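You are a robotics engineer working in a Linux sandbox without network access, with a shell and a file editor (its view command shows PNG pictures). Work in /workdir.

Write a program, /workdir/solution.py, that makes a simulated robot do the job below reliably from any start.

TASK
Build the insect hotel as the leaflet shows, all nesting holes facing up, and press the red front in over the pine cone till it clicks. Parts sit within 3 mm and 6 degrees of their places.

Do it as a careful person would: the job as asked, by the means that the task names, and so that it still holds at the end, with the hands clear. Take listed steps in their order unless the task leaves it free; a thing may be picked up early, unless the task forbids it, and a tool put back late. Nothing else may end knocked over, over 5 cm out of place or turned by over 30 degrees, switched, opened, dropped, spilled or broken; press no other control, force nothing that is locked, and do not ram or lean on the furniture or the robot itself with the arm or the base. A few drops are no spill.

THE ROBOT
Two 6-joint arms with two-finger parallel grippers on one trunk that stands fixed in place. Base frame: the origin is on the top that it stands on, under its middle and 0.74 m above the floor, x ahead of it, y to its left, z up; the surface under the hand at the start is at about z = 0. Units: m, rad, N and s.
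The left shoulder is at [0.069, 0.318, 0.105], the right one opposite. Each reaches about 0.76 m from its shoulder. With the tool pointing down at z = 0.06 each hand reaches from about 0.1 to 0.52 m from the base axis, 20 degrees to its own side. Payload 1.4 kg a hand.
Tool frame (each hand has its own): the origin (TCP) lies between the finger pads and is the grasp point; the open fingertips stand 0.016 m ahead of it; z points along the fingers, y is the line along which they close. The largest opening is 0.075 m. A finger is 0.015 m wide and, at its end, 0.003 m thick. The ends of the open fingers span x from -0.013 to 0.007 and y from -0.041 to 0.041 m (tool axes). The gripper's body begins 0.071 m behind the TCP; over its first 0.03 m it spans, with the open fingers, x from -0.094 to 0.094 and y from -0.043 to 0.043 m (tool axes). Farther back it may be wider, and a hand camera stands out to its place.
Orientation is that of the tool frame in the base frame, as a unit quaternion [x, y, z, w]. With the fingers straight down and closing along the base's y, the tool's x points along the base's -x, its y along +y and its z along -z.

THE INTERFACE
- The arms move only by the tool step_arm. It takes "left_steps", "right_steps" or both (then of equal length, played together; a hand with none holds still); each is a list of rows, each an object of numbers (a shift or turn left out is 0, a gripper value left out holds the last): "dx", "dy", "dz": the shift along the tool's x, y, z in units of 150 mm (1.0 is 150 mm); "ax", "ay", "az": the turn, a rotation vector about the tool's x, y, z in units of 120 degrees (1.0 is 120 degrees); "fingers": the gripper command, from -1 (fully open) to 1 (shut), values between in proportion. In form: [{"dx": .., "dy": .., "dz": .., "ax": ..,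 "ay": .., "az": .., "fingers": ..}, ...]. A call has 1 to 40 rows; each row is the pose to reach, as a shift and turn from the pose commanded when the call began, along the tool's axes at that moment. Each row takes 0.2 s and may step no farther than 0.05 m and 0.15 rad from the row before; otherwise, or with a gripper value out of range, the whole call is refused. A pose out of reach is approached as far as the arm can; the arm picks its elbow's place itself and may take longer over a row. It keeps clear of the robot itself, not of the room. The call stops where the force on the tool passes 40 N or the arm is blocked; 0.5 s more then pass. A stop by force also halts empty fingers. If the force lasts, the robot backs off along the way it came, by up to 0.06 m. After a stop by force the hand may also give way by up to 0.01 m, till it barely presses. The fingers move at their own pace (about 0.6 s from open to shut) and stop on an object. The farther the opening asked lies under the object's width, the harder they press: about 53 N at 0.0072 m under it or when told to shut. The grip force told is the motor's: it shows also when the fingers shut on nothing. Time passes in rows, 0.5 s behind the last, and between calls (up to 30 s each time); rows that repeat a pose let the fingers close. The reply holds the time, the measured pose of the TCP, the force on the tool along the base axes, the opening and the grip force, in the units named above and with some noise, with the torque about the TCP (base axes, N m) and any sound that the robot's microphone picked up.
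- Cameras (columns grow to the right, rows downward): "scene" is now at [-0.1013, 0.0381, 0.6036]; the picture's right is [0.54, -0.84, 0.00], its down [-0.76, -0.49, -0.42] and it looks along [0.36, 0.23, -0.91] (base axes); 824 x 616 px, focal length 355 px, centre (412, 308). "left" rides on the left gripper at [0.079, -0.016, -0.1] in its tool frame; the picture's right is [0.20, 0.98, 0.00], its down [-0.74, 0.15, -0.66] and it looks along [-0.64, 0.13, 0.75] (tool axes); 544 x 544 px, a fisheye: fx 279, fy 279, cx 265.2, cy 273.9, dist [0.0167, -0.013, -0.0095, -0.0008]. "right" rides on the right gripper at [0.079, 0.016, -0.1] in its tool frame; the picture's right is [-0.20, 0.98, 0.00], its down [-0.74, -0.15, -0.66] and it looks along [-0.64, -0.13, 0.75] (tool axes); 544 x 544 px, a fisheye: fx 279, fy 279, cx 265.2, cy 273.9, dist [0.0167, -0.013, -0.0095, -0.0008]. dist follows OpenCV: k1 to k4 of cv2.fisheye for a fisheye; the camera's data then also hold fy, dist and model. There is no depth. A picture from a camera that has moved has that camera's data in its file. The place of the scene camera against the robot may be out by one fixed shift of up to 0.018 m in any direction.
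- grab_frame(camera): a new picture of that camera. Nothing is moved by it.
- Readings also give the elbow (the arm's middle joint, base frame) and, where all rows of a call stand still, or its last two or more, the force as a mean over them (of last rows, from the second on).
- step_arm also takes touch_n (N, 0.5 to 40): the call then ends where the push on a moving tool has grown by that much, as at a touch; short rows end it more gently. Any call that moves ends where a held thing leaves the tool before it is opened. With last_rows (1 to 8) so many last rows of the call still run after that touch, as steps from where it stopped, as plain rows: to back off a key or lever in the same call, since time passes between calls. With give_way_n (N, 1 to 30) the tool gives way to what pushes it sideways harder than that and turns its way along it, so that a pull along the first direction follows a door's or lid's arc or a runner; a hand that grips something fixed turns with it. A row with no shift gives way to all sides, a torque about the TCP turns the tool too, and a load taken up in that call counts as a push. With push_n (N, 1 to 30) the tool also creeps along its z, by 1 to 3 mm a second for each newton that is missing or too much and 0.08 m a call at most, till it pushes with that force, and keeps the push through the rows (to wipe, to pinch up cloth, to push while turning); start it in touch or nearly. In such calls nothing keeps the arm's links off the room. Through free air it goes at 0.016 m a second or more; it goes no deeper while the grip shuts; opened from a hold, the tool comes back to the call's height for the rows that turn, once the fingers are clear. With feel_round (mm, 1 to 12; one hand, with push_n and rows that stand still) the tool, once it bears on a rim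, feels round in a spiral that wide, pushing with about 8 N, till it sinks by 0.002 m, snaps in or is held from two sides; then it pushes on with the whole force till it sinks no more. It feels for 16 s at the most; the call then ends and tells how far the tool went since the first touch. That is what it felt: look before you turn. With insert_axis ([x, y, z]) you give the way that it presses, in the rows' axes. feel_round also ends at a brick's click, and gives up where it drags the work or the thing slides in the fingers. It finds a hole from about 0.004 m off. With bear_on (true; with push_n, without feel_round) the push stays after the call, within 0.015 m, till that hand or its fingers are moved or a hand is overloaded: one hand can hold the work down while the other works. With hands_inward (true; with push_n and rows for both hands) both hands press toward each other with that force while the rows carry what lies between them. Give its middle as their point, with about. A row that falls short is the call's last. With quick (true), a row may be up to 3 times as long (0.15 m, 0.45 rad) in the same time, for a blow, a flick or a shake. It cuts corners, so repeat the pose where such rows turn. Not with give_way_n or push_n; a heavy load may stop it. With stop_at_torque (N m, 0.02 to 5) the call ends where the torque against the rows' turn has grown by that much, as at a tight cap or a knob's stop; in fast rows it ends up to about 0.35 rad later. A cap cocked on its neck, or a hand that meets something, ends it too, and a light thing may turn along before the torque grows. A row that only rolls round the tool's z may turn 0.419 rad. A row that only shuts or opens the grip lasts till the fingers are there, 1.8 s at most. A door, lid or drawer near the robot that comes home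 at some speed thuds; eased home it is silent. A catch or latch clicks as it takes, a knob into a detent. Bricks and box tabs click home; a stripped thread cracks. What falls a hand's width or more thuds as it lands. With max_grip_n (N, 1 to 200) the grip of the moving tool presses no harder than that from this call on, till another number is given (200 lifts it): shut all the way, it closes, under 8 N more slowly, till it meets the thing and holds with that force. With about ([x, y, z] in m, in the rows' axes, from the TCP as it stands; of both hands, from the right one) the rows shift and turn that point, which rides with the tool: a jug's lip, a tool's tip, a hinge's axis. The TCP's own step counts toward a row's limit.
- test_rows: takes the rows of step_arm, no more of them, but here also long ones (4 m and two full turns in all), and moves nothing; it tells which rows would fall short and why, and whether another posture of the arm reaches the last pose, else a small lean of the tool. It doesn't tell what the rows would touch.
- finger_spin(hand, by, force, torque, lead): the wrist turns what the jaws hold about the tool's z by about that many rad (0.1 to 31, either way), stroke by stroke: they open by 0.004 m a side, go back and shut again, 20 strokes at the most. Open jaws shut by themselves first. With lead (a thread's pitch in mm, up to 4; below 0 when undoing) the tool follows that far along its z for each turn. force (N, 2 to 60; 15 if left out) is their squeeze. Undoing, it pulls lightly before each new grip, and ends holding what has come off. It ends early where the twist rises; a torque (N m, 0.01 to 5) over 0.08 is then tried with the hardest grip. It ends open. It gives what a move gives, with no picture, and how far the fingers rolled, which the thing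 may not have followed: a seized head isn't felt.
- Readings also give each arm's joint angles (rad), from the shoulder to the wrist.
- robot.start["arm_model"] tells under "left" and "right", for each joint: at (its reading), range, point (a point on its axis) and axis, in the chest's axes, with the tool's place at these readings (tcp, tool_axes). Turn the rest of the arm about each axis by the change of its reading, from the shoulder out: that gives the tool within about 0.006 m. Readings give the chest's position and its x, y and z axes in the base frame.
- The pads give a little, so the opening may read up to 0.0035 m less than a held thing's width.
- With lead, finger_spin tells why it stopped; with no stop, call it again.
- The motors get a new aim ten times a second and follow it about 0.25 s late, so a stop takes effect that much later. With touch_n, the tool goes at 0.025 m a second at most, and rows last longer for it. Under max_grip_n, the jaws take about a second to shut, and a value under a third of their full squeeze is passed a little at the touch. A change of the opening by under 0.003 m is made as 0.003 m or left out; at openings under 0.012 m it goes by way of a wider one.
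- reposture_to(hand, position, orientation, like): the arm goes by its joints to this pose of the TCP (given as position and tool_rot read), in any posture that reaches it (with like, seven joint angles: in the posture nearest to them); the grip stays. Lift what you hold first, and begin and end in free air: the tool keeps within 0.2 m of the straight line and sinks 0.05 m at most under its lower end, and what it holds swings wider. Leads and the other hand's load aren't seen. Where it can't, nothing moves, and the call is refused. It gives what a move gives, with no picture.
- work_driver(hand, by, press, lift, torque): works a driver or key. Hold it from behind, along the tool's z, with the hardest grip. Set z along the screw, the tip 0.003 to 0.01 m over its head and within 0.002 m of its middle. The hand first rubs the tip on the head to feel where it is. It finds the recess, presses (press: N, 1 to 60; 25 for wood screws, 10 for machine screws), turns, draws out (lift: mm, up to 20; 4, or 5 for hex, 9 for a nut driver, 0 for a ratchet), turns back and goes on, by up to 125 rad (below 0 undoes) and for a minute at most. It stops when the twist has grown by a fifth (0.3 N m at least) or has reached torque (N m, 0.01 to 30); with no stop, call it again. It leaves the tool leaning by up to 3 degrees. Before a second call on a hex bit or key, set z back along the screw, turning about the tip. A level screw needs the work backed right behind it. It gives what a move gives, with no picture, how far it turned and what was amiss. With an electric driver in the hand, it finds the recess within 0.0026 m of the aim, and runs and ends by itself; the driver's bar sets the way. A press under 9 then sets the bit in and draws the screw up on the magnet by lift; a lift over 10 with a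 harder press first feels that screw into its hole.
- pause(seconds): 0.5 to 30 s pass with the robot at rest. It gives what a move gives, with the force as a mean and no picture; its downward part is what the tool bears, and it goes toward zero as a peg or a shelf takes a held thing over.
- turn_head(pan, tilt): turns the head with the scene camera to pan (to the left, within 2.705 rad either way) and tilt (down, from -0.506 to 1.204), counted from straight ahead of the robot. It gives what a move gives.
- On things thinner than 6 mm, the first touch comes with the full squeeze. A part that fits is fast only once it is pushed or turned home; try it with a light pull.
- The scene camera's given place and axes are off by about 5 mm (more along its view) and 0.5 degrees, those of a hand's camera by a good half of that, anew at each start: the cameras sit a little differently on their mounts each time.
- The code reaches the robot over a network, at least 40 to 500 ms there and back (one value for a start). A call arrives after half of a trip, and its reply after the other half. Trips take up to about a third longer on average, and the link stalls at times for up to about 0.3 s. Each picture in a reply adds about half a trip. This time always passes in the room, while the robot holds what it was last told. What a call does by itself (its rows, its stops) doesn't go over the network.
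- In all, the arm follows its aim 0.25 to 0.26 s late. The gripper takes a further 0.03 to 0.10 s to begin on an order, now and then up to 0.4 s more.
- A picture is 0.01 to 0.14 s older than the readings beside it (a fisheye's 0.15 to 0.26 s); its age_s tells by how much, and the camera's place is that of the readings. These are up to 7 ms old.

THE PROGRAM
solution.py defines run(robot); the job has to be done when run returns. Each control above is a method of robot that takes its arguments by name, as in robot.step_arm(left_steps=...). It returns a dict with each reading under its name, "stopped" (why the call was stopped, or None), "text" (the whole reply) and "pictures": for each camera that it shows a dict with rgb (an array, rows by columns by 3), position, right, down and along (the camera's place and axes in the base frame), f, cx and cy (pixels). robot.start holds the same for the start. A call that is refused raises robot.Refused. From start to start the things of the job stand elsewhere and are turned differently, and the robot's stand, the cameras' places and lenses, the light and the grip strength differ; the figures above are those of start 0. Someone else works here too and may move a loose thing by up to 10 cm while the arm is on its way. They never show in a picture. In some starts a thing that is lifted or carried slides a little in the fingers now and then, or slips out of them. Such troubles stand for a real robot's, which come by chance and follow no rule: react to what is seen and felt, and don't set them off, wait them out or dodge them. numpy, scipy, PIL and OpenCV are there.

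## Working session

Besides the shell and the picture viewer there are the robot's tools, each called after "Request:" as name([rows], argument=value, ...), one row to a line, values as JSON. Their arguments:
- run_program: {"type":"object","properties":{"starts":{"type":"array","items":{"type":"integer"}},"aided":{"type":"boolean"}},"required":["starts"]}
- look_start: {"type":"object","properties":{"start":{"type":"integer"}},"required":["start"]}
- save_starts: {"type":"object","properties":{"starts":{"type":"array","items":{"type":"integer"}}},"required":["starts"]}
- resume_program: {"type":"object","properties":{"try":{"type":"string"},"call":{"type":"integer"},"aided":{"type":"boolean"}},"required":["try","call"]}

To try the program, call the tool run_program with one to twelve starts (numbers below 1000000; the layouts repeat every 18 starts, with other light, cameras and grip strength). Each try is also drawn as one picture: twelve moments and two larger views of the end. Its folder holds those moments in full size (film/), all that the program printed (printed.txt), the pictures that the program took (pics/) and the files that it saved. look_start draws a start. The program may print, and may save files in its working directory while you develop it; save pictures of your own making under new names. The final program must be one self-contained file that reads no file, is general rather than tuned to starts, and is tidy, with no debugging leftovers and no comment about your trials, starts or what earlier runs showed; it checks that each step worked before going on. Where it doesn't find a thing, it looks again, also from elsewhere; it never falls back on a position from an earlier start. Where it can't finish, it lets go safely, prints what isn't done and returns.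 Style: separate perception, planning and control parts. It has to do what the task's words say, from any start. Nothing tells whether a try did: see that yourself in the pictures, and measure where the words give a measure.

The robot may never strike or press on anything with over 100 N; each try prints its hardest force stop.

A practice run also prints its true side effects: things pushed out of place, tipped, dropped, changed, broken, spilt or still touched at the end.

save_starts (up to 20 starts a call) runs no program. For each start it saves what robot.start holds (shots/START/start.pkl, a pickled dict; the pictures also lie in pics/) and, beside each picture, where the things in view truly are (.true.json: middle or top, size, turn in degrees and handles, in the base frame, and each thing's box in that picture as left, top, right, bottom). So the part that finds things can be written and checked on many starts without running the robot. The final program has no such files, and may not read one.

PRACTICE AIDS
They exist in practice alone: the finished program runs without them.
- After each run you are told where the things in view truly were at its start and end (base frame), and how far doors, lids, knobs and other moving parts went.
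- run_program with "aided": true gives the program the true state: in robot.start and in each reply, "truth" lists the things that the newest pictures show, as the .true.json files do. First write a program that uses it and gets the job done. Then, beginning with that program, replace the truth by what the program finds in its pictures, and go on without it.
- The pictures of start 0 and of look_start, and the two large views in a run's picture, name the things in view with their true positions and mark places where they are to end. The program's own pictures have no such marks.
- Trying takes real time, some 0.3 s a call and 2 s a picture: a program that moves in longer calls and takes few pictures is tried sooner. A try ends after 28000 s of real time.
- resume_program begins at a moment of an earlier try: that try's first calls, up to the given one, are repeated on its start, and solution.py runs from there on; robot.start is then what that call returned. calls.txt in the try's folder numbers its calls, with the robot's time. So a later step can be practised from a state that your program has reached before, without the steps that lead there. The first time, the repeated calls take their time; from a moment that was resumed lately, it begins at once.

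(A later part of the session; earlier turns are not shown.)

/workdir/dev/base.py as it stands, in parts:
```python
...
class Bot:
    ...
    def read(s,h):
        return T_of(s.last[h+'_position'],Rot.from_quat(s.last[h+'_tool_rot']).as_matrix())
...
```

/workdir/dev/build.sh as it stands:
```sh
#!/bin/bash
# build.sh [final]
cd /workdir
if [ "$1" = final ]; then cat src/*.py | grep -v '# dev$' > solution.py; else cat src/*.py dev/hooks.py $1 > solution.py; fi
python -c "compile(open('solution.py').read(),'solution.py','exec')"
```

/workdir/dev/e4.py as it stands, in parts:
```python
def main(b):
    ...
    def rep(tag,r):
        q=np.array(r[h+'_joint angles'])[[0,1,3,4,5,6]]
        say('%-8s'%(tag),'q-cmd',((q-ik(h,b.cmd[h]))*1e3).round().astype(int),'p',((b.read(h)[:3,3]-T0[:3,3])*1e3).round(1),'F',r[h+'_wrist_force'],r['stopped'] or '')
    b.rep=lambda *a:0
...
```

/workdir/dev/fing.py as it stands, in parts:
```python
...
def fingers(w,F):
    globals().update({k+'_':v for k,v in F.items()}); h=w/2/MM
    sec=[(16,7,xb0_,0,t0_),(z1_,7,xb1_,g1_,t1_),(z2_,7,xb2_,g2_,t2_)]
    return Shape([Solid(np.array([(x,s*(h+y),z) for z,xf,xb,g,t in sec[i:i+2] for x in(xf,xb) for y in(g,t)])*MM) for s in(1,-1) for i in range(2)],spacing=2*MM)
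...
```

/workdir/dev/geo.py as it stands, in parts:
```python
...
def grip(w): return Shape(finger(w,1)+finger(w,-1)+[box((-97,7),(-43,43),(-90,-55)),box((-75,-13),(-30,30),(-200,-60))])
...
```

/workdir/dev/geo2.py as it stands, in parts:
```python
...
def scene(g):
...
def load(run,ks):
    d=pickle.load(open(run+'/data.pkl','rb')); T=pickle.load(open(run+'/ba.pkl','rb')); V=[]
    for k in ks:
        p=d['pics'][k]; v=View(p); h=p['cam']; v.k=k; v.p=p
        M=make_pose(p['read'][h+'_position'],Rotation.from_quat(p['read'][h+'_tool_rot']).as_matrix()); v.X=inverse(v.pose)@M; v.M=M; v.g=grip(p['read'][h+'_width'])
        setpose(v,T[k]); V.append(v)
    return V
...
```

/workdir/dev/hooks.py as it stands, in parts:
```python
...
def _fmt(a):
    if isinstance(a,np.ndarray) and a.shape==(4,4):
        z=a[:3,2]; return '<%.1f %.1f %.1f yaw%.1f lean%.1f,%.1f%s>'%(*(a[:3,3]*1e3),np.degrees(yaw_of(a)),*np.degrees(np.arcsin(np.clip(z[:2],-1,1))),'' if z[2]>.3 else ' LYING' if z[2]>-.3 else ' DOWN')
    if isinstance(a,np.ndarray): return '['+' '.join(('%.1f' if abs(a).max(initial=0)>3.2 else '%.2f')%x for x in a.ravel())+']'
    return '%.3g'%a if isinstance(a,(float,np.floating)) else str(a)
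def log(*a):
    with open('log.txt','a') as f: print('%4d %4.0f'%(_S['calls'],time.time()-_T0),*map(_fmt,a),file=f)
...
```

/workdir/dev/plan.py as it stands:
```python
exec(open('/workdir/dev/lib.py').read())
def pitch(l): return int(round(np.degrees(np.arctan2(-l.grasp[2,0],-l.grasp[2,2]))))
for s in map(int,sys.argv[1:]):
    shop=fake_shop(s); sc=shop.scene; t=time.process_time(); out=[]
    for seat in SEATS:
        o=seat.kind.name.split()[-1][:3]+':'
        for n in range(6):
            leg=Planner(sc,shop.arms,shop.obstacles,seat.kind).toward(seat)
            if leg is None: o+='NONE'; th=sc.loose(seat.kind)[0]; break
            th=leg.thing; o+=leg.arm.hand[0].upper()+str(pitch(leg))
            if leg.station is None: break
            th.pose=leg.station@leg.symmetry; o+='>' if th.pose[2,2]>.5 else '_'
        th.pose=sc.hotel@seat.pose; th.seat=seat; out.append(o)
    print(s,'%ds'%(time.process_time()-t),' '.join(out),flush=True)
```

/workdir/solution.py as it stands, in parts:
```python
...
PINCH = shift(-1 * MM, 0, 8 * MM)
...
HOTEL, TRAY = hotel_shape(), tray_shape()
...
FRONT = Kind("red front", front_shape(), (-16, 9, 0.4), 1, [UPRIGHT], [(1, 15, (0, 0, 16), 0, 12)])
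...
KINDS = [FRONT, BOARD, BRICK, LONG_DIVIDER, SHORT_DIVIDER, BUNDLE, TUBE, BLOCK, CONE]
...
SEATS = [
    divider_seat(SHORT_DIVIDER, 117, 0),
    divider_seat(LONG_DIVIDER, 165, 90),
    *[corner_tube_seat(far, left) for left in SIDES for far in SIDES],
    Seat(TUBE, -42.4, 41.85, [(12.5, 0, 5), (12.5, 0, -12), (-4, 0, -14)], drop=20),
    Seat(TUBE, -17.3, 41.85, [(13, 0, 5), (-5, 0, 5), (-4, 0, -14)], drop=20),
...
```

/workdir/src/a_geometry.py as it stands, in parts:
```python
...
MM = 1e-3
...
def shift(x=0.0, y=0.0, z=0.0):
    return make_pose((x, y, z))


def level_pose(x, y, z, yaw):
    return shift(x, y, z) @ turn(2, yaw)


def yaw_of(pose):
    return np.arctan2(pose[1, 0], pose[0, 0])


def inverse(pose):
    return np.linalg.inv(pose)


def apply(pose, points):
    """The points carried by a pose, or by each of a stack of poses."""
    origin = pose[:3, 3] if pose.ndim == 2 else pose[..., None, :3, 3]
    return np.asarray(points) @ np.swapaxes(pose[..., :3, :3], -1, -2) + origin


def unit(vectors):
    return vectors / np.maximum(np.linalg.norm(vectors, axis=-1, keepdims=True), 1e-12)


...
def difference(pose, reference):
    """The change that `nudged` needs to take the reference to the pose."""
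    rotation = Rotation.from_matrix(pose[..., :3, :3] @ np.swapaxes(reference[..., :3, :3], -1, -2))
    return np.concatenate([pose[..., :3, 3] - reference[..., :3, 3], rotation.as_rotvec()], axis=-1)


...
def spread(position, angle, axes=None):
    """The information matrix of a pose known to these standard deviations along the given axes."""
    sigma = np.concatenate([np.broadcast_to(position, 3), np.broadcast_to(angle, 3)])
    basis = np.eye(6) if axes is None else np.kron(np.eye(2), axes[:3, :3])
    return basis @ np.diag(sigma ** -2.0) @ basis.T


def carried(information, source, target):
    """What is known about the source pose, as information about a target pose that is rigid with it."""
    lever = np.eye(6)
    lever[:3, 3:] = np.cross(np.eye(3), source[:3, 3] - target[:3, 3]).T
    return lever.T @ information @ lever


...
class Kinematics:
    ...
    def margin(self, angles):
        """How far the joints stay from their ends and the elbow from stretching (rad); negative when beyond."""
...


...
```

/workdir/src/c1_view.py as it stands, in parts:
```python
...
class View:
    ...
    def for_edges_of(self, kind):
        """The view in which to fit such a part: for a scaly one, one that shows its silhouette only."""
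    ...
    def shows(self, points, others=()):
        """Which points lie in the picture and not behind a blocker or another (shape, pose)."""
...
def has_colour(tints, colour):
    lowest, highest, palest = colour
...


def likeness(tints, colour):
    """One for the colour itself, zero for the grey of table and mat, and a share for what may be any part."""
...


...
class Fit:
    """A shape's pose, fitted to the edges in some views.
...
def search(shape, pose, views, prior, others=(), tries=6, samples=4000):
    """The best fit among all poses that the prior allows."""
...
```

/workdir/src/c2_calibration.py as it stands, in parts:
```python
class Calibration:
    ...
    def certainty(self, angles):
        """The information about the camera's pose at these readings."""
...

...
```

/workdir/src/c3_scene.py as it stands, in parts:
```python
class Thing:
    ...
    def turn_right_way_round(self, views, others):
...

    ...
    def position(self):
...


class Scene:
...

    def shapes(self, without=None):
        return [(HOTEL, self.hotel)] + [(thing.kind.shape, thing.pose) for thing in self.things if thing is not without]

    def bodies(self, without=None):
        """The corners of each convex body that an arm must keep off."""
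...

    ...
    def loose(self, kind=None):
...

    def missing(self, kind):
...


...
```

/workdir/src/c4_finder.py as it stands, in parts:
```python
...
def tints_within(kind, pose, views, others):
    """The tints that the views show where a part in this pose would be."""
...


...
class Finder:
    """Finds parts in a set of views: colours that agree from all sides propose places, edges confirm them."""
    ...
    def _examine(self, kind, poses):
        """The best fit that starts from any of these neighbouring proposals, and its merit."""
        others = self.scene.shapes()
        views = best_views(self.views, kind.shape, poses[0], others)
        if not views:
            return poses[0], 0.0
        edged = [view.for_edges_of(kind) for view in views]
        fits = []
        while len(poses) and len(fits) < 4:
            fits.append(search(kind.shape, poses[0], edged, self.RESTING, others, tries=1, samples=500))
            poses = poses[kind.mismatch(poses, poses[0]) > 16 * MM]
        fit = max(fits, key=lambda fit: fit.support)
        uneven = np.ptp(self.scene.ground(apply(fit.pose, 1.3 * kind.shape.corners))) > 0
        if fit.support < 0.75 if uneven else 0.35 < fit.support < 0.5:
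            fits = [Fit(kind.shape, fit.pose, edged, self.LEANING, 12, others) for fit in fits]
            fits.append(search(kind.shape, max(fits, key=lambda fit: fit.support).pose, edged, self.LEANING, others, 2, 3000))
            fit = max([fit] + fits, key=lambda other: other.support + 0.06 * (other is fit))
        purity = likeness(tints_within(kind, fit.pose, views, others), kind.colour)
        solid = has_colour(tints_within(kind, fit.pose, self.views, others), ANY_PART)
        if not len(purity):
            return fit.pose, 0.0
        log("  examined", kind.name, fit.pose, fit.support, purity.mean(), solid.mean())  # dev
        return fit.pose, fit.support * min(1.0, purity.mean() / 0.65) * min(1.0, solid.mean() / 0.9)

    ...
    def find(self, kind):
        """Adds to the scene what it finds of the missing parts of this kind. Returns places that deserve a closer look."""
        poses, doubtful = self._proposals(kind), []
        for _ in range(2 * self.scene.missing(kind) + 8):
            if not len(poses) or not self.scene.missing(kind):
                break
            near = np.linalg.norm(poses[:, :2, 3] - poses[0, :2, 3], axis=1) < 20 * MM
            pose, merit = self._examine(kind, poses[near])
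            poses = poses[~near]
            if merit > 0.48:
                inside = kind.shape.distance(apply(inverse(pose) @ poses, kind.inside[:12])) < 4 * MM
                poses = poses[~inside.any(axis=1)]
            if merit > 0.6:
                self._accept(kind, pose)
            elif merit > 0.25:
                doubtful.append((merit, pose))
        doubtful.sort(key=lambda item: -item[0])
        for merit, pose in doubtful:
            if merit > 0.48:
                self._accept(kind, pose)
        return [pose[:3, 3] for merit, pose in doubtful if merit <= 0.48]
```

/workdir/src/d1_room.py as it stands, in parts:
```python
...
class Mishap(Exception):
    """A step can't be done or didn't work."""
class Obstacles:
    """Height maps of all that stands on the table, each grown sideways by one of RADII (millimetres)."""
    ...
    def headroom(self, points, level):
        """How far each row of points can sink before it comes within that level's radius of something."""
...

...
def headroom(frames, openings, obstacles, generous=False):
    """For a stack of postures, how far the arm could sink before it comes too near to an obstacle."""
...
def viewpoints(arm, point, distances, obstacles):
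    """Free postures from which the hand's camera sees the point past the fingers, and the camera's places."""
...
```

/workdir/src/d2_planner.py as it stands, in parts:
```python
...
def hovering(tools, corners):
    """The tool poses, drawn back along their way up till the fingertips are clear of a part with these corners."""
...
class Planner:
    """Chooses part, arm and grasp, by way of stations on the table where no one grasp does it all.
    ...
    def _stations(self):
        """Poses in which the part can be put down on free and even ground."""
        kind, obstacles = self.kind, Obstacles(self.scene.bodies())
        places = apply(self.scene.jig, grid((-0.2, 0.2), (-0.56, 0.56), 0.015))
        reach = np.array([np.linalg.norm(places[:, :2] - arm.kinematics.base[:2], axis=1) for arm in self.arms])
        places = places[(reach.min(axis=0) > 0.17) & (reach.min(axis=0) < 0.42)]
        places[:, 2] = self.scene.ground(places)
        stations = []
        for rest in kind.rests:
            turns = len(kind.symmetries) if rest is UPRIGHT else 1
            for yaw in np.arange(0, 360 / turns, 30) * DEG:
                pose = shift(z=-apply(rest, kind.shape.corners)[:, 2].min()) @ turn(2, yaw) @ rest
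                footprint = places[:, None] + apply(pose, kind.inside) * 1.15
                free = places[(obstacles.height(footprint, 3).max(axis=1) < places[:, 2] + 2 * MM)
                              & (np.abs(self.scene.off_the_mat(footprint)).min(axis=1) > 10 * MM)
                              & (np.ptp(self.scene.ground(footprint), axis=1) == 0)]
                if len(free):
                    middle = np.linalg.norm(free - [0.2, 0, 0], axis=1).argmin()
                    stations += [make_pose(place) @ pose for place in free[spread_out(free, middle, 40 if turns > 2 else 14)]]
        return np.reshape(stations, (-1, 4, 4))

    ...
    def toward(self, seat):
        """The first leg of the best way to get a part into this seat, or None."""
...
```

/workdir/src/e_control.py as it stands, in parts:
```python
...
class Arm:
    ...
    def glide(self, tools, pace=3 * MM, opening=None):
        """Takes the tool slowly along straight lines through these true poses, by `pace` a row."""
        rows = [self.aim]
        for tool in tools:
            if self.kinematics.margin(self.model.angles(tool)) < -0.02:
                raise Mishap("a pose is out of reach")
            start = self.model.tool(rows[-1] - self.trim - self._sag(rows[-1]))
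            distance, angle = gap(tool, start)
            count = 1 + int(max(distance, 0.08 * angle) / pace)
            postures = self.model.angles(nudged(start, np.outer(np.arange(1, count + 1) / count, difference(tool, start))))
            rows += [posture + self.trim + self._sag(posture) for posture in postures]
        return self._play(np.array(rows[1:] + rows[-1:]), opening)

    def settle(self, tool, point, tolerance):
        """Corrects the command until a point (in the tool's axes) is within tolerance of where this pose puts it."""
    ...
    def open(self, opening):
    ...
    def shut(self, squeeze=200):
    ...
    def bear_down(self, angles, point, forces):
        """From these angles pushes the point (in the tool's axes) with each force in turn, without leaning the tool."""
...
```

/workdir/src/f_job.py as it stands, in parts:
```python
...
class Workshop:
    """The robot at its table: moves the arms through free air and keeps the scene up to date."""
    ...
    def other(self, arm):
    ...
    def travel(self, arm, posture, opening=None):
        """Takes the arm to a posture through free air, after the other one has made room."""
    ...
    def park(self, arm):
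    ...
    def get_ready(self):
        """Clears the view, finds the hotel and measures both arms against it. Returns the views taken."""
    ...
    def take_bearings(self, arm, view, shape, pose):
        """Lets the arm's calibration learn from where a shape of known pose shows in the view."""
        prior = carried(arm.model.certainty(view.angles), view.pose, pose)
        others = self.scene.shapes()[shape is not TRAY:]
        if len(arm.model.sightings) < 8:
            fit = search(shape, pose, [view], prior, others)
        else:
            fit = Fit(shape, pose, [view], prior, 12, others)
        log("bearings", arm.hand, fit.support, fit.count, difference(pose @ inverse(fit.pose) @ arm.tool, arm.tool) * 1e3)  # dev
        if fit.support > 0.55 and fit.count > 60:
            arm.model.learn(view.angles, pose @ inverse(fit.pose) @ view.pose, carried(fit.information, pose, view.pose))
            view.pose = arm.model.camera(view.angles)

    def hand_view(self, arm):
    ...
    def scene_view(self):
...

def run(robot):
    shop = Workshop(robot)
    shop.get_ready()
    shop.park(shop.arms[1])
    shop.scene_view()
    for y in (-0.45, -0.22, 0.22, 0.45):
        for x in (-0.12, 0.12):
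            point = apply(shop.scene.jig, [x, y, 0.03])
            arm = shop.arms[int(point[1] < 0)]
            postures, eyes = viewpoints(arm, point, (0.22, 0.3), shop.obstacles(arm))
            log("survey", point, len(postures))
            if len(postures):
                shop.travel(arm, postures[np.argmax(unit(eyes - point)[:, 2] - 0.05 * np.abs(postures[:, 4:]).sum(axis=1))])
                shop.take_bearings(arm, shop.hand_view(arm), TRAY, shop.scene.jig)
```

```bash
cd /workdir && git init -q . 2>/dev/null; printf 'runs\nshots\nview\nstart0\n*.pkl\n' > .gitignore; git add -A >/dev/null 2>&1; git commit -qm wip 2>&1 | tail -1
git mv src/f_job.py src/f1_workshop.py 2>/dev/null || mv src/f_job.py src/f1_workshop.py
python - <<'E'
import re
p='/workdir/src/f1_workshop.py'; s=open(p).read()
s=s[:s.index('\n\ndef run(robot)')]
s=s.replace('''        if fit.support > 0.55 and fit.count > 60:''','''        if fit.support > (0.4 if shape is TRAY else 0.55) and fit.count > 60:''')
s+='''

class Lookout:
    """Looks for the parts and keeps the scene up to date."""

    def __init__(self, shop):
        self.shop, self.scene = shop, shop.scene
        self.last_seen = []

    def look_at(self, point, merit, distances=(0.22, 0.3)):
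        """A list with the view of a point from the eye that has the most merit, or an empty one."""
        options = []
        for arm in self.shop.arms:
            postures, eyes = viewpoints(arm, point, distances, self.shop.obstacles(arm))
            merits = merit(eyes) - 0.05 * np.abs(postures[:, 4:]).sum(axis=1) - 0.02 * np.abs(postures - arm.angles).max(axis=1)
            options += [(merits[index], arm, postures[index]) for index in np.argsort(-merits)[:2]]
        for _, arm, posture in sorted(options, key=lambda option: -option[0]):
            with contextlib.suppress(Mishap):
                self.shop.travel(arm, posture)
                view = self.shop.hand_view(arm)
                self.shop.take_bearings(arm, view, TRAY, self.scene.jig)
                return [view]
        return []

    def look_anew(self, point, views):
        """Adds a view of the point from a side that the other views don't have."""
        sides = [unit(view.eye - point) for view in views
                 if np.linalg.norm(view.eye - point) < 0.35 and view.shows(point[None], self.scene.shapes()[:1]).all()]

        def novelty(eyes):
            sights = unit(eyes - point)
            return sights[:, 2] + 1.5 * np.min([np.linalg.norm(sights - side, axis=1) for side in sides] or 0, axis=0)

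        views += self.look_at(point, novelty)

    def survey(self, views=(), wanted=KINDS):
        """Looks for the missing parts: where they were last seen, all over the table, and at what seems doubtful."""
        for arm in self.shop.arms:
            self.shop.park(arm)
        views = [*views, self.shop.scene_view()]
        table = list(apply(self.scene.jig, [(x, y, 0.03) for y in (-0.45, -0.22, 0.22, 0.45) for x in (-0.12, 0.12)]))
        between = list(apply(self.scene.jig, [(0, 0.36, 0.03), (0.1, 0.33, 0.03), (-0.17, 0, 0.03), (0, -0.33, 0.03)]))
        doubtful = []
        for places in (self.last_seen * 3, doubtful, table, doubtful, between, doubtful):
            if places and any(self.scene.missing(kind) for kind in wanted):
                for place in places:
                    self.look_anew(place, views)
                finder = Finder(self.scene, views)
                doubtful[:] = [place for kind in KINDS if self.scene.missing(kind) for place in finder.find(kind)[:2] * 2]
                log("survey", len(views), "missing", [kind.name for kind in KINDS if self.scene.missing(kind)])  # dev
        self.last_seen = []
        for thing in self.scene.loose():
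            thing.turn_right_way_round(views, self.scene.shapes(thing))
            log("  thing", thing.kind.name, thing.pose, thing.ends_known)  # dev

    def find_ends(self, thing):
        """Looks at a part's faces until it is clear where its holes or its key are."""
        kind, others, views = thing.kind, self.scene.shapes(thing), []
        poses = thing.pose @ kind.lookalikes
        spots, normals = apply(poses, kind.marks[1].mean(axis=0)[None])[:, 0], poses[:, :3, :3] @ kind.marked_face
        obstacles = Obstacles(self.scene.bodies(thing))

        def frontal(eyes):
            sights = unit(eyes[:, None] - spots)
            lines = spots[:, None] + sights[:, :, None] * np.arange(0.01, 0.15, 0.004)[:, None]
            slant = (np.sum(sights * normals, axis=2) * (obstacles.headroom(lines, 1) > 0)).max(axis=1)
            return 2 * slant - sum(np.linalg.norm(eyes - view.eye, axis=1) < 0.1 for view in views)

        for _ in range(3):
            if not thing.ends_known:
                views += self.look_at(thing.position, frontal, (0.18, 0.28))
                thing.turn_right_way_round(views, others)
                log("ends", kind.name, thing.pose, thing.ends_known)  # dev
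        if not thing.ends_known:
            self.forget(thing)
            raise Mishap(f"it isn't clear which way round a {kind.name} is")

    def forget(self, thing):
        log("forget", thing.kind.name, thing.pose)  # dev
        self.scene.things.remove(thing)
        self.last_seen.append(np.append(thing.position[:2], 0.03))

    def notice_moves(self, view):
        """Forgets the loose parts that are no longer in their places, as far as this view shows."""
        for thing in self.scene.loose():
            tints = tints_within(thing.kind, thing.pose, [view], self.scene.shapes(thing))
            near = view.fisheye is None or np.linalg.norm(view.eye - thing.position) < 0.3
            if near and len(tints) > 15 and has_colour(tints, ANY_PART).mean() < 0.45:
                self.forget(thing)

    def look_closely(self, arm, thing):
        """Measures a part on the table from the hand that hovers over it."""
        view, kind, others = self.shop.hand_view(arm), thing.kind, self.scene.shapes(thing)
        fit = Fit(kind.shape, thing.pose, [view.for_edges_of(kind)], spread((3 * MM, 3 * MM, MM), (0.01, 0.01, 0.04)), 6, others)
        if fit.support < 0.6:
            prior = spread((6 * MM, 6 * MM, MM), (0.01, 0.01, 0.1))
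            fit = search(kind.shape, thing.pose, [view.for_edges_of(kind)], prior, others, 3, 1500)
        purity = likeness(tints_within(kind, fit.pose, [view], others), kind.colour)
        log("closely", kind.name, fit.pose, fit.support, purity.mean(), difference(fit.pose, thing.pose) * 1e3, view.n)  # dev
        if fit.support > 0.45 and len(purity) and purity.mean() > 0.45:
            thing.pose = fit.pose
        else:
            self.forget(thing)
        self.notice_moves(view)
        self.notice_moves(self.shop.scene_view())
        if self.last_seen:
            raise Mishap("a part isn't where it was")

    def look_in_hand(self, arm, view):
        """Measures how the part sits between the fingers."""
        kind, tool = arm.held.kind, arm.tool
        pose, views = tool @ arm.grip, [view.for_edges_of(kind)]
        prior = carried(spread((2 * MM, 0.7 * MM, 1.5 * MM), (0.02, 0.05, 0.02), tool), tool @ PINCH, pose)
        fit = Fit(kind.shape, pose, views, prior, 6)
        if fit.support < 0.65:
            prior = carried(spread((5 * MM, 0.7 * MM, 5 * MM), (0.02, 0.2, 0.02), tool), tool @ PINCH, pose)
            fit = max(fit, search(kind.shape, pose, views, prior), key=lambda other: other.support + 0.05 * (other is fit))
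        log("in hand", fit.support, fit.count, difference(inverse(tool) @ fit.pose, arm.grip) * 1e3, view.n)  # dev
        if fit.support > 0.4:
            arm.grip = inverse(tool) @ fit.pose
        arm.held.pose = tool @ arm.grip

    def look_at_hotel(self, arm, view):
        """The hotel's pose as this arm finds it from where it is. It is loose in its jig, so the scene follows it."""
        hotel, others = self.scene.hotel, self.scene.shapes()[1:]
        doubt = np.linalg.inv(carried(arm.model.certainty(view.angles), view.pose, hotel))
        slide = np.diag([2 * MM, MM, 0, 0, 0, 0.01]) ** 2
        fit = Fit(HOTEL, hotel, [view], np.linalg.inv(doubt + slide), 6, others)
        if fit.support < 0.6:
            fit = search(HOTEL, hotel, [view], np.linalg.inv(doubt + 16 * slide), others)
        log("hotel", fit.support, fit.count, difference(fit.pose, self.scene.jig) * 1e3, view.n)  # dev
        if fit.support < 0.4:
            raise Mishap("the hotel isn't where it was")
        self.scene.move_hotel(level_pose(*fit.pose[:2, 3], 0, yaw_of(fit.pose)))
        return fit.pose
'''
open(p,'w').write(s)

p='/workdir/src/c3_scene.py'; s=open(p).read()
s=s.replace('''    def shapes(self, without=None):''','''    def move_hotel(self, pose):
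        for thing in self.things:
            if thing.seat:
                thing.pose = pose @ inverse(self.hotel) @ thing.pose
        self.hotel = pose

    def shapes(self, without=None):''')
open(p,'w').write(s)
p='/workdir/src/c4_finder.py'; s=open(p).read()
s=s.replace("return [pose[:3, 3] for merit, pose in doubtful if merit <= 0.48]","return [pose[:3, 3] for merit, pose in doubtful if merit <= 0.48 and self.scene.missing(kind)]")
s=s.replace("        if fit.support < 0.75 if uneven else 0.35 < fit.support < 0.5:","        if not kind.scaly and (fit.support < 0.75 if uneven else 0.35 < fit.support < 0.5):")
open(p,'w').write(s)
E
cat > src/f2_builder.py <<'E'


class Builder:
    """Takes the parts and puts them into the hotel."""

    def __init__(self, shop, lookout):
        self.shop, self.lookout, self.scene = shop, lookout, shop.scene

    def fill(self, seat):
        """Gets a part into the seat, trying anew after each mishap."""
        mishaps = []
        while len(mishaps) < 6:
            try:
                leg = self.plan(seat)
                self.pick(leg)
                if leg.station is None:
                    return self.insert(leg, seat)
                self.put_down(leg.arm, leg.station @ leg.symmetry)
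            except Mishap as mishap:
                log("MISHAP", mishap)  # dev
                mishaps.append(mishap)
                self.empty_hands()
        raise mishaps[-1]

    def plan(self, seat):
        kind = seat.kind
        if self.lookout.last_seen or not self.scene.loose(kind):
            self.lookout.survey()
        if not self.scene.loose(kind):
            raise Mishap(f"no {kind.name} is to be found")
        for thing in self.scene.loose(kind):
            self.lookout.find_ends(thing)
        leg = Planner(self.scene, self.shop.arms, self.shop.obstacles, kind).toward(seat)
        if leg is None:
            raise Mishap(f"no {kind.name} can be reached")
        log("LEG", kind.name, leg.arm.hand, leg.thing.pose, "grasp", leg.thing.pose @ leg.grasp, "to", leg.station)  # dev
        return leg

    def reachable(self, arm, tool, rises):
        """The first of the poses so much higher than this one that the arm reaches."""
        for rise in rises:
            if arm.kinematics.margin(arm.model.angles(shift(z=rise) @ tool)) > 0.01:
                return shift(z=rise) @ tool
        raise Mishap("a pose is out of reach")

    def pick(self, leg):
        arm, thing = leg.arm, leg.thing
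        thing.troubles += 1
        hover = hovering(thing.pose @ leg.grasp, apply(thing.pose, thing.kind.shape.corners))
        self.shop.travel(arm, arm.model.angles(self.reachable(arm, hover, (0.02, 0.01, 0))), leg.opening)
        self.lookout.look_closely(arm, thing)
        tool = thing.pose @ leg.grasp
        hover = hovering(tool, apply(thing.pose, thing.kind.shape.corners))
        arm.glide([hover], 6 * MM)
        arm.settle(hover, PINCH[:3, 3], 1.5 * MM)
        arm.glide([tool], 5 * MM)
        miss = difference(arm.tool, tool)[:3]
        log("at grasp", miss * 1e3, true_state(thing))  # dev
        if np.linalg.norm(miss) > 6 * MM:
            arm.glide([hover], 6 * MM)
            raise Mishap(f"the fingers don't get round the {thing.kind.name}")
        arm.shut(thing.kind.squeeze)
        log("shut", arm.opening * 1e3, leg.width * 1e3, difference(arm.tool, tool) * 1e3)  # dev
        if not -5 * MM < arm.opening - leg.width < 3 * MM:
            arm.open(leg.opening)
            arm.glide([hover], 6 * MM)
            raise Mishap(f"the fingers didn't close on the {thing.kind.name}")
        arm.held, arm.grip, arm.source = thing, inverse(arm.tool) @ thing.pose, thing.pose
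        arm.grip[1, 3] = inverse(leg.grasp)[1, 3]
        self.lift(arm)
        self.lookout.look_in_hand(arm, self.shop.hand_view(arm))

    def lift(self, arm):
        """Raises the load straight up until it is clear of its neighbours."""
        points = apply(arm.tool @ arm.grip, arm.held.kind.shape.points)
        rise = max(25 * MM, 8 * MM - self.shop.obstacles(arm, arm.held).headroom(points, 1))
        arm.glide([self.reachable(arm, arm.tool, np.linspace(rise, 0, 8))], 6 * MM)
        self.check_hold(arm)

    def check_hold(self, arm):
        if arm.opening < 3 * MM:
            thing, arm.held = arm.held, None
            self.lookout.forget(thing)
            raise Mishap(f"the {thing.kind.name} slipped out of the fingers")

    def carry(self, arm, pose):
        """Brings the load to this pose or a little above, and looks how it sits in the hand."""
        self.shop.travel(arm, arm.model.angles(self.reachable(arm, pose @ inverse(arm.grip), (0, -0.005, -0.01))))
        self.check_hold(arm)
        view = self.shop.hand_view(arm)
        self.lookout.look_in_hand(arm, view)
        return view

    def put_down(self, arm, pose):
        thing = arm.held
        self.carry(arm, shift(z=25 * MM) @ pose)
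        arm.glide([shift(z=height) @ pose @ inverse(arm.grip) for height in (12 * MM, -3 * MM)])
        log("put down", difference(arm.tool @ arm.grip, pose) * 1e3)  # dev
        thing.pose, thing.troubles = pose, thing.troubles - 1
        self.let_go(arm, Planner.CLEARANCES[0])

    def let_go(self, arm, clearance):
        thing, tool = arm.held, arm.tool
        arm.held = None
        arm.open(arm.opening + 2 * MM + clearance)
        hover = hovering(tool, apply(thing.pose, thing.kind.shape.corners))
        arm.glide([self.reachable(arm, hover, (0, -0.005)), self.reachable(arm, hover, (0.02, 0.01, 0, -0.005))], 5 * MM)

    def empty_hands(self):
        for arm in self.shop.arms:
            if arm.held:
                arm.held.troubles += 1
                with contextlib.suppress(Mishap):
                    self.check_hold(arm)
                    self.put_down(arm, arm.source)

    def insert(self, leg, seat):
        arm, thing = leg.arm, leg.thing
        for _ in range(3):
            hotel = self.lookout.look_at_hotel(arm, self.carry(arm, self.scene.hotel @ seat.above @ leg.symmetry))
            holding = leg.symmetry @ inverse(arm.grip)
            if self.lead_in(arm, seat, hotel, holding):
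                break
            self.lift(arm)
        else:
            raise Mishap(f"the {thing.kind.name} doesn't go in")
        thing.pose, thing.seat = self.scene.hotel @ seat.pose @ leg.symmetry, seat
        if thing.kind is FRONT:
            self.press_home(arm)
        self.let_go(arm, Planner.RELEASE)
        view = self.shop.hand_view(arm)
        hotel = self.lookout.look_at_hotel(arm, view)
        wanted = hotel @ seat.pose @ leg.symmetry
        fit = Fit(thing.kind.shape, wanted, [view.for_edges_of(thing.kind)], spread(2 * MM, 0.03), 6, self.scene.shapes(thing))
        log("SEATED", thing.kind.name, fit.support, difference(fit.pose, wanted) * 1e3, true_state(thing), view.n)  # dev

    def lead_in(self, arm, seat, hotel, holding):
        """Takes the load along the seat's way and down. Tells whether it went in."""
        lead, way = (inverse(holding) @ seat.lead)[:3, 3], hotel @ seat.way @ holding
        home = hotel @ seat.pose @ holding
        frames = arm.model.frames(arm.model.angles(self.scene.hotel @ seat.pose @ holding)[None])
        room = headroom(frames, arm.opening + 2 * MM + Planner.RELEASE, self.shop.obstacles(arm, arm.held))[0]
        end = shift(z=np.clip(-room, -2 * MM, seat.drop)) @ home
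        arm.glide(way[:1], 4 * MM)
        arm.settle(way[0], lead, MM)
        log("  start", (apply(arm.tool, lead) - apply(way[0], lead)) * 1e3, "room", room * 1e3)  # dev
        for step in way[1:-1]:  # dev
            arm.glide([step], 2.5 * MM)  # dev
            log("  step", (apply(arm.tool, lead) - apply(home, lead)) * 1e3, (apply(step, lead) - apply(home, lead)) * 1e3, difference(arm.tool, step)[3:] * 1e3)  # dev
        way = way[-2:]  # dev
        for steps, pace in ((way[1:], 2.5 * MM), ([end], 4 * MM)):
            arm.glide(steps, pace)
            self.check_hold(arm)
            log("  reached", (apply(arm.tool, lead) - apply(home, lead)) * 1e3, (apply(steps[-1], lead) - apply(home, lead)) * 1e3, difference(arm.tool, steps[-1])[3:] * 1e3, arm.reply[arm.hand + "_wrist_force"])  # dev
            if arm.tool[2, 3] > max(steps[-1][2, 3], home[2, 3]) + 5 * MM:
                return False
        return True

    def press_home(self, arm):
        angles, point = arm.angles, arm.grip[:3, 3]
        for force in (15, 28, 38, 48):
            arm.bear_down(angles, point, [(0, 0, -force)])
            log("  press", force, difference(arm.kinematics.tool(arm.angles), arm.kinematics.tool(angles)) * 1e3, arm.reply["text"][-300:])  # dev
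        arm.bear_down(arm.angles, point, [(0, 0, 0)])


def run(robot):
    shop = Workshop(robot)
    views = shop.get_ready()
    lookout = Lookout(shop)
    lookout.survey(views)
    builder = Builder(shop, lookout)
    for seat in chosen_seats(shop):
        try:
            builder.fill(seat)
        except Mishap as mishap:
            log("GIVEN UP", seat.kind.name, mishap)
    for arm in shop.arms:
        shop.park(arm)
E
cat >> dev/hooks.py <<'E'
_START=int(os.getcwd().split('start')[-1]) if 'start' in os.getcwd() else 0
_OFF={0:(.35,.25),1:(.4,.2),7:(.4,.2),13:(.4,.2),4:(.4,.1),8:(.4,.1),11:(.4,.1),12:(.4,.1),16:(.4,-.05),10:(.4,-.1),6:(.4,-.2)}.get(_START%18,(.4,0))
PICK={}
def chosen_seats(shop):
    _S['shop']=shop; return [SEATS[i] for i in PICK.get(_START,range(len(SEATS)))]
def true_state(thing):
    T=_S['last'].get('truth') or []; sc=_S['shop'].scene; k=thing.kind
    H=shift(_OFF[0]-.105,_OFF[1]+.02); mid=(k.shape.corners.min(0)+k.shape.corners.max(0))/2
    p=apply(H@inverse(sc.jig)@thing.pose,mid); c=[t for t in T if t['name']==k.name or k is FRONT and t['name']=='gable front']
    if not c: return ''
    b=min(c,key=lambda t:np.linalg.norm(t['centre']-p)); h=[t for t in T if t['name']=='insect hotel case']
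    return 'TRUE-believed %s tilt %s %s'%(_fmt((b['centre']-p)*1e3),b['tilt'],h and (_fmt((h[0]['centre']-H[:3,3])*1e3),h[0].get('turn',h[0].get('yaw'))))
E
python - <<'E'
import pickle,glob
d=pickle.load(open(sorted(glob.glob('/workdir/runs/011_start17/views/*'))[16],'rb')); print(d['truth'][:3], [t for t in d['truth'] if 'case' in t['name']])
E
for s in 3 13 14 17; do python dev/plan.py $s; done
```

```text
bash: line 173: git: command not found
[{'name': 'short divider', 'centre': [0.4, -0.145, 0.038], 'size': [0.117, 0.009, 0.052], 'yaw': 0.0, 'tilt': 0, 'foot_top_z': [0.012, 0.064]}, {'name': 'long divider', 'centre': [0.4, -0.205, 0.038], 'size': [0.165, 0.009, 0.052], 'yaw': 0.0, 'tilt': 0, 'foot_top_z': [0.012, 0.064]}, {'name': 'bamboo tube', 'centre': [0.217, 0.414, 0.046], 'size': [0.024, 0.024, 0.068], 'yaw': 28.0, 'tilt': 0, 'foot_top_z': [0.012, 0.08]}] []
3 12s div:R10 div:R10 tub:L10 tub:L20 tub:L10 tub:L20 tub:R20 tub:L10 blo:R10 blo:R10 blo:R10 bri:R30 bun:L10 tub:L20 tub:L-30 con:L20 fro:L20 boa:R0>L20 boa:R10>R20
13 12s div:L10 div:L10 tub:L10 tub:L10 tub:L10 tub:L10 tub:L10 tub:L10 blo:L10 blo:L-10 blo:L0 bri:R0>L0 bun:L10 tub:L20 tub:L10 con:L20 fro:L10 boa:L30 boa:R10>L-20
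14 11s div:R10 div:R10 tub:L10 tub:L20 tub:L10 tub:L20 tub:L20 tub:L10 blo:R10 blo:R10 blo:R10 bri:R20 bun:L10 tub:L-20 tub:L70 con:L20 fro:L20 boa:R0>L20 boa:R10>R20
17 14s div:R10 div:R10 tub:L10 tub:L20 tub:L10 tub:L20 tub:L20 tub:L10 blo:R10 blo:R10 blo:R-20 bri:R0>L10 bun:L10 tub:L-20 tub:L-30 con:L20 fro:L20 boa:R0>L20 boa:R10>R20
```

```bash
cd /workdir && rm -f .gitignore; mkdir -p bak; cp -r src bak/src_1400; ls src; cat > dev/x1.py <<'E'
PICK.update({17:[15,16,17,18],14:[0,1,8,9,10,11,12,13,14],3:range(8),13:[15,16,17,18,0,1]})
E
dev/build.sh dev/x1.py
```

```text
a_geometry.py
b_kit.py
c1_view.py
c2_calibration.py
c3_scene.py
c4_finder.py
d1_room.py
d2_planner.py
e_control.py
f1_workshop.py
f2_builder.py
```

Request:
run_program(starts=[3,13,14,17], aided=true)

```text
start 3: the program crashed; ended at 193 s after 60 calls; force stops 0; side effects: none; picture: runs/012_start3/film.png
truly, at the start (base frame, m): short divider middle [0.4, -0.145, 0.038], turned 0.0 degrees; long divider middle [0.4, -0.205, 0.038], turned 0.0 degrees; bamboo tube middle [0.164, 0.316, 0.034], turned -5.0 degrees; bamboo tube middle [0.193, 0.013, 0.034], turned -16.0 degrees; bamboo tube middle [0.173, 0.107, 0.034], turned -147.0 degrees; bamboo tube middle [0.375, 0.435, 0.034], turned 80.0 degrees; bamboo tube middle [0.332, 0.417, 0.046], turned -77.0 degrees; bamboo tube middle [0.339, 0.249, 0.046], turned -88.0 degrees; bamboo tube middle [0.305, 0.19, 0.046], turned -100.0 degrees; drilled block middle [0.269, -0.129, 0.046], turned -5.0 degrees; drilled block middle [0.175, -0.068, 0.034], turned -159.0 degrees; drilled block middle [0.172, -0.143, 0.034], turned -96.0 degrees; nesting brick middle [0.215, -0.27, 0.046], turned 56.0 degrees; reed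 bundle middle [0.385, 0.19, 0.046], turned -90.0 degrees; pine cone middle [0.469, 0.187, 0.033], turned 16.0 degrees; roof board middle [0.4, -0.274, 0.052], turned 0.0 degrees
truly, at the end (base frame, m): short divider middle [0.4, -0.145, 0.038], turned 0.0 degrees; long divider middle [0.4, -0.205, 0.038], turned 0.0 degrees; bamboo tube middle [0.169, 0.374, 0.034], turned 24.0 degrees; bamboo tube middle [0.164, 0.316, 0.034], turned -5.0 degrees; bamboo tube middle [0.193, 0.013, 0.034], turned -16.0 degrees; bamboo tube middle [0.173, 0.107, 0.034], turned -147.0 degrees; bamboo tube middle [0.375, 0.435, 0.034], turned 80.0 degrees; bamboo tube middle [0.332, 0.417, 0.046], turned -77.0 degrees; bamboo tube middle [0.339, 0.249, 0.046], turned -88.0 degrees; bamboo tube middle [0.305, 0.19, 0.046], turned -100.0 degrees; drilled block middle [0.269, -0.129, 0.046], turned -5.0 degrees; drilled block middle [0.175, -0.068, 0.034], turned -159.0 degrees; drilled block middle [0.172, -0.143, 0.034], turned -96.0 degrees; nesting brick middle [0.215, -0.27, 0.046], turned 56.0 degrees; reed bundle middle [0.385, 0.19, 0.046], turned -90.0 degrees; pine cone middle [0.469, 0.187, 0.033], turned 16.0 degrees
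Traceback (most recent call last):
  File "solution.py", line 1903, in run
    try: _run(_Rec(robot))
         ~~~~^^^^^^^^^^^^^
  File "solution.py", line 1871, in run
    builder.fill(seat)
    ~~~~~~~~~~~~^^^^^^
  File "solution.py", line 1710, in fill
    leg = self.plan(seat)
  File "solution.py", line 1728, in plan
    self.lookout.find_ends(thing)
    ~~~~~~~~~~~~~~~~~~~~~~^^^^^^^
  File "solution.py", line 1621, in find_ends
    spots, normals = apply(poses, kind.marks[1].mean(axis=0)[None])[:, 0], poses[:, :3, :3] @ kind.marked_face
                                  ~~~~~~~~~~^^^
TypeError: 'NoneType' object is not subscriptable

start 13: the program crashed; ended at 161 s after 60 calls; force stops 0; side effects: none; picture: runs/012_start13/film.png
truly, at the start (base frame, m): short divider middle [0.4, 0.055, 0.038], turned 0.0 degrees; long divider middle [0.4, -0.005, 0.038], turned 0.0 degrees; bamboo tube middle [0.168, 0.614, 0.034], turned 31.0 degrees; bamboo tube middle [0.177, 0.527, 0.034], turned 51.0 degrees; bamboo tube middle [0.173, 0.425, 0.034], turned 93.0 degrees; bamboo tube middle [0.187, 0.182, 0.034], turned 163.0 degrees; bamboo tube middle [0.35, 0.52, 0.046], turned -119.0 degrees; bamboo tube middle [0.486, 0.493, 0.046], turned -33.0 degrees; bamboo tube middle [0.305, 0.45, 0.046], turned -150.0 degrees; bamboo tube middle [0.305, 0.39, 0.046], turned -100.0 degrees; drilled block middle [0.156, -0.055, 0.034], turned -44.0 degrees; drilled block middle [0.181, 0.031, 0.034], turned 52.0 degrees; drilled block middle [0.247, 0.051, 0.046], turned -134.0 degrees; nesting brick middle [0.272, -0.168, 0.046], turned -167.0 degrees; reed bundle middle [0.389, 0.406, 0.046], turned -154.0 degrees; pine cone middle [0.458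, 0.395, 0.033], turned -90.0 degrees
truly, at the end (base frame, m): short divider middle [0.4, 0.055, 0.038], turned 0.0 degrees; long divider middle [0.4, -0.005, 0.038], turned 0.0 degrees; bamboo tube middle [0.168, 0.614, 0.034], turned 31.0 degrees; bamboo tube middle [0.177, 0.527, 0.034], turned 51.0 degrees; bamboo tube middle [0.173, 0.425, 0.034], turned 93.0 degrees; bamboo tube middle [0.187, 0.182, 0.034], turned 163.0 degrees; bamboo tube middle [0.35, 0.52, 0.046], turned -119.0 degrees; bamboo tube middle [0.486, 0.493, 0.046], turned -33.0 degrees; bamboo tube middle [0.305, 0.45, 0.046], turned -150.0 degrees; bamboo tube middle [0.305, 0.39, 0.046], turned -100.0 degrees; drilled block middle [0.156, -0.055, 0.034], turned -44.0 degrees; drilled block middle [0.181, 0.031, 0.034], turned 52.0 degrees; drilled block middle [0.247, 0.051, 0.046], turned -134.0 degrees; nesting brick middle [0.272, -0.168, 0.046], turned -167.0 degrees; reed bundle middle [0.389, 0.406, 0.046], turned -154.0 degrees; pine cone middle [0.458, 0.395, 0.033], turned -90.0 degrees
Traceback (most recent call last):
  File "solution.py", line 1903, in run
    try: _run(_Rec(robot))
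         ~~~~^^^^^^^^^^^^^
  File "solution.py", line 1871, in run
    builder.fill(seat)
    ~~~~~~~~~~~~^^^^^^
  File "solution.py", line 1710, in fill
    leg = self.plan(seat)
  File "solution.py", line 1728, in plan
    self.lookout.find_ends(thing)
    ~~~~~~~~~~~~~~~~~~~~~~^^^^^^^
  File "solution.py", line 1621, in find_ends
    spots, normals = apply(poses, kind.marks[1].mean(axis=0)[None])[:, 0], poses[:, :3, :3] @ kind.marked_face
                                  ~~~~~~~~~~^^^
TypeError: 'NoneType' object is not subscriptable

start 14: the program crashed; ended at 173 s after 60 calls; force stops 0; side effects: none; picture: runs/012_start14/film.png
truly, at the start (base frame, m): short divider middle [0.4, -0.145, 0.038], turned 0.0 degrees; long divider middle [0.4, -0.205, 0.038], turned 0.0 degrees; bamboo tube middle [0.168, 0.341, 0.034], turned -52.0 degrees; bamboo tube middle [0.217, 0.408, 0.046], turned 146.0 degrees; bamboo tube middle [0.179, 0.031, 0.034], turned -179.0 degrees; bamboo tube middle [0.186, 0.189, 0.034], turned -173.0 degrees; bamboo tube middle [0.305, 0.37, 0.046], turned 110.0 degrees; bamboo tube middle [0.292, 0.459, 0.012], turned 2.0 degrees; bamboo tube middle [0.354, 0.271, 0.046], turned 11.0 degrees; bamboo tube middle [0.305, 0.19, 0.046], turned -100.0 degrees; drilled block middle [0.283, -0.253, 0.046], turned -176.0 degrees; drilled block middle [0.16, 0.112, 0.034], turned -136.0 degrees; drilled block middle [0.177, -0.131, 0.034], turned -48.0 degrees; nesting brick middle [0.261, -0.354, 0.046], turned -174.0 degrees; reed bundle middle [0.385, 0.19, 0.046], turned -90.0 degrees; pine cone middle [0.448, 0.189, 0.033], turned 158.0 degrees
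truly, at the end (base frame, m): short divider middle [0.4, -0.145, 0.038], turned 0.0 degrees; long divider middle [0.4, -0.205, 0.038], turned 0.0 degrees; bamboo tube middle [0.168, 0.341, 0.034], turned -52.0 degrees; bamboo tube middle [0.217, 0.408, 0.046], turned 146.0 degrees; bamboo tube middle [0.179, 0.031, 0.034], turned -179.0 degrees; bamboo tube middle [0.186, 0.189, 0.034], turned -173.0 degrees; bamboo tube middle [0.305, 0.37, 0.046], turned 110.0 degrees; bamboo tube middle [0.292, 0.459, 0.012], turned 2.0 degrees; bamboo tube middle [0.354, 0.271, 0.046], turned 11.0 degrees; bamboo tube middle [0.305, 0.19, 0.046], turned -100.0 degrees; drilled block middle [0.283, -0.253, 0.046], turned -176.0 degrees; drilled block middle [0.16, 0.112, 0.034], turned -136.0 degrees; drilled block middle [0.177, -0.131, 0.034], turned -48.0 degrees; nesting brick middle [0.261, -0.354, 0.046], turned -174.0 degrees; reed bundle middle [0.385, 0.19, 0.046], turned -90.0 degrees; pine cone middle [0.448, 0.189, 0.033], turned 158.0 degrees
Traceback (most recent call last):
  File "solution.py", line 1903, in run
    try: _run(_Rec(robot))
         ~~~~^^^^^^^^^^^^^
  File "solution.py", line 1871, in run
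    builder.fill(seat)
    ~~~~~~~~~~~~^^^^^^
  File "solution.py", line 1710, in fill
    leg = self.plan(seat)
  File "solution.py", line 1728, in plan
    self.lookout.find_ends(thing)
    ~~~~~~~~~~~~~~~~~~~~~~^^^^^^^
  File "solution.py", line 1621, in find_ends
    spots, normals = apply(poses, kind.marks[1].mean(axis=0)[None])[:, 0], poses[:, :3, :3] @ kind.marked_face
                                  ~~~~~~~~~~^^^
TypeError: 'NoneType' object is not subscriptable

start 17: the program crashed; ended at 181 s after 60 calls; force stops 0; side effects: none; picture: runs/012_start17/film.png
truly, at the start (base frame, m): short divider middle [0.4, -0.145, 0.038], turned 0.0 degrees; long divider middle [0.4, -0.205, 0.038], turned 0.0 degrees; bamboo tube middle [0.217, 0.414, 0.046], turned 28.0 degrees; bamboo tube middle [0.149, 0.038, 0.034], turned -76.0 degrees; bamboo tube middle [0.152, 0.304, 0.034], turned 122.0 degrees; bamboo tube middle [0.305, 0.37, 0.046], turned 110.0 degrees; bamboo tube middle [0.353, 0.309, 0.046], turned -16.0 degrees; bamboo tube middle [0.305, 0.25, 0.046], turned -150.0 degrees; bamboo tube middle [0.48, 0.252, 0.046], turned -99.0 degrees; drilled block middle [0.151, -0.212, 0.034], turned 22.0 degrees; drilled block middle [0.157, -0.066, 0.034], turned 158.0 degrees; drilled block middle [0.282, -0.147, 0.046], turned 96.0 degrees; nesting brick middle [0.227, -0.304, 0.046], turned -22.0 degrees; reed bundle middle [0.385, 0.19, 0.046], turned -90.0 degrees; pine cone middle [0.465, 0.168, 0.033], turned -97.0 degrees; roof board middle [0.4, -0.274, 0.052], turned 0.0 degrees
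truly, at the end (base frame, m): short divider middle [0.4, -0.145, 0.038], turned 0.0 degrees; long divider middle [0.4, -0.205, 0.038], turned 0.0 degrees; bamboo tube middle [0.217, 0.414, 0.046], turned 28.0 degrees; bamboo tube middle [0.148, 0.375, 0.034], turned 70.0 degrees; bamboo tube middle [0.149, 0.038, 0.034], turned -76.0 degrees; bamboo tube middle [0.152, 0.304, 0.034], turned 122.0 degrees; bamboo tube middle [0.305, 0.37, 0.046], turned 110.0 degrees; bamboo tube middle [0.353, 0.309, 0.046], turned -16.0 degrees; bamboo tube middle [0.305, 0.25, 0.046], turned -150.0 degrees; bamboo tube middle [0.48, 0.252, 0.046], turned -99.0 degrees; drilled block middle [0.151, -0.212, 0.034], turned 22.0 degrees; drilled block middle [0.157, -0.066, 0.034], turned 158.0 degrees; drilled block middle [0.282, -0.147, 0.046], turned 96.0 degrees; nesting brick middle [0.227, -0.304, 0.046], turned -22.0 degrees; reed bundle middle [0.385, 0.19, 0.046], turned -90.0 degrees; pine cone middle [0.465, 0.168, 0.033], turned -97.0 degrees
Traceback (most recent call last):
  File "solution.py", line 1903, in run
    try: _run(_Rec(robot))
         ~~~~^^^^^^^^^^^^^
  File "solution.py", line 1871, in run
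    builder.fill(seat)
    ~~~~~~~~~~~~^^^^^^
  File "solution.py", line 1710, in fill
    leg = self.plan(seat)
  File "solution.py", line 1728, in plan
    self.lookout.find_ends(thing)
    ~~~~~~~~~~~~~~~~~~~~~~^^^^^^^
  File "solution.py", line 1621, in find_ends
    spots, normals = apply(poses, kind.marks[1].mean(axis=0)[None])[:, 0], poses[:, :3, :3] @ kind.marked_face
                                  ~~~~~~~~~~^^^
TypeError: 'NoneType' object is not subscriptable
```

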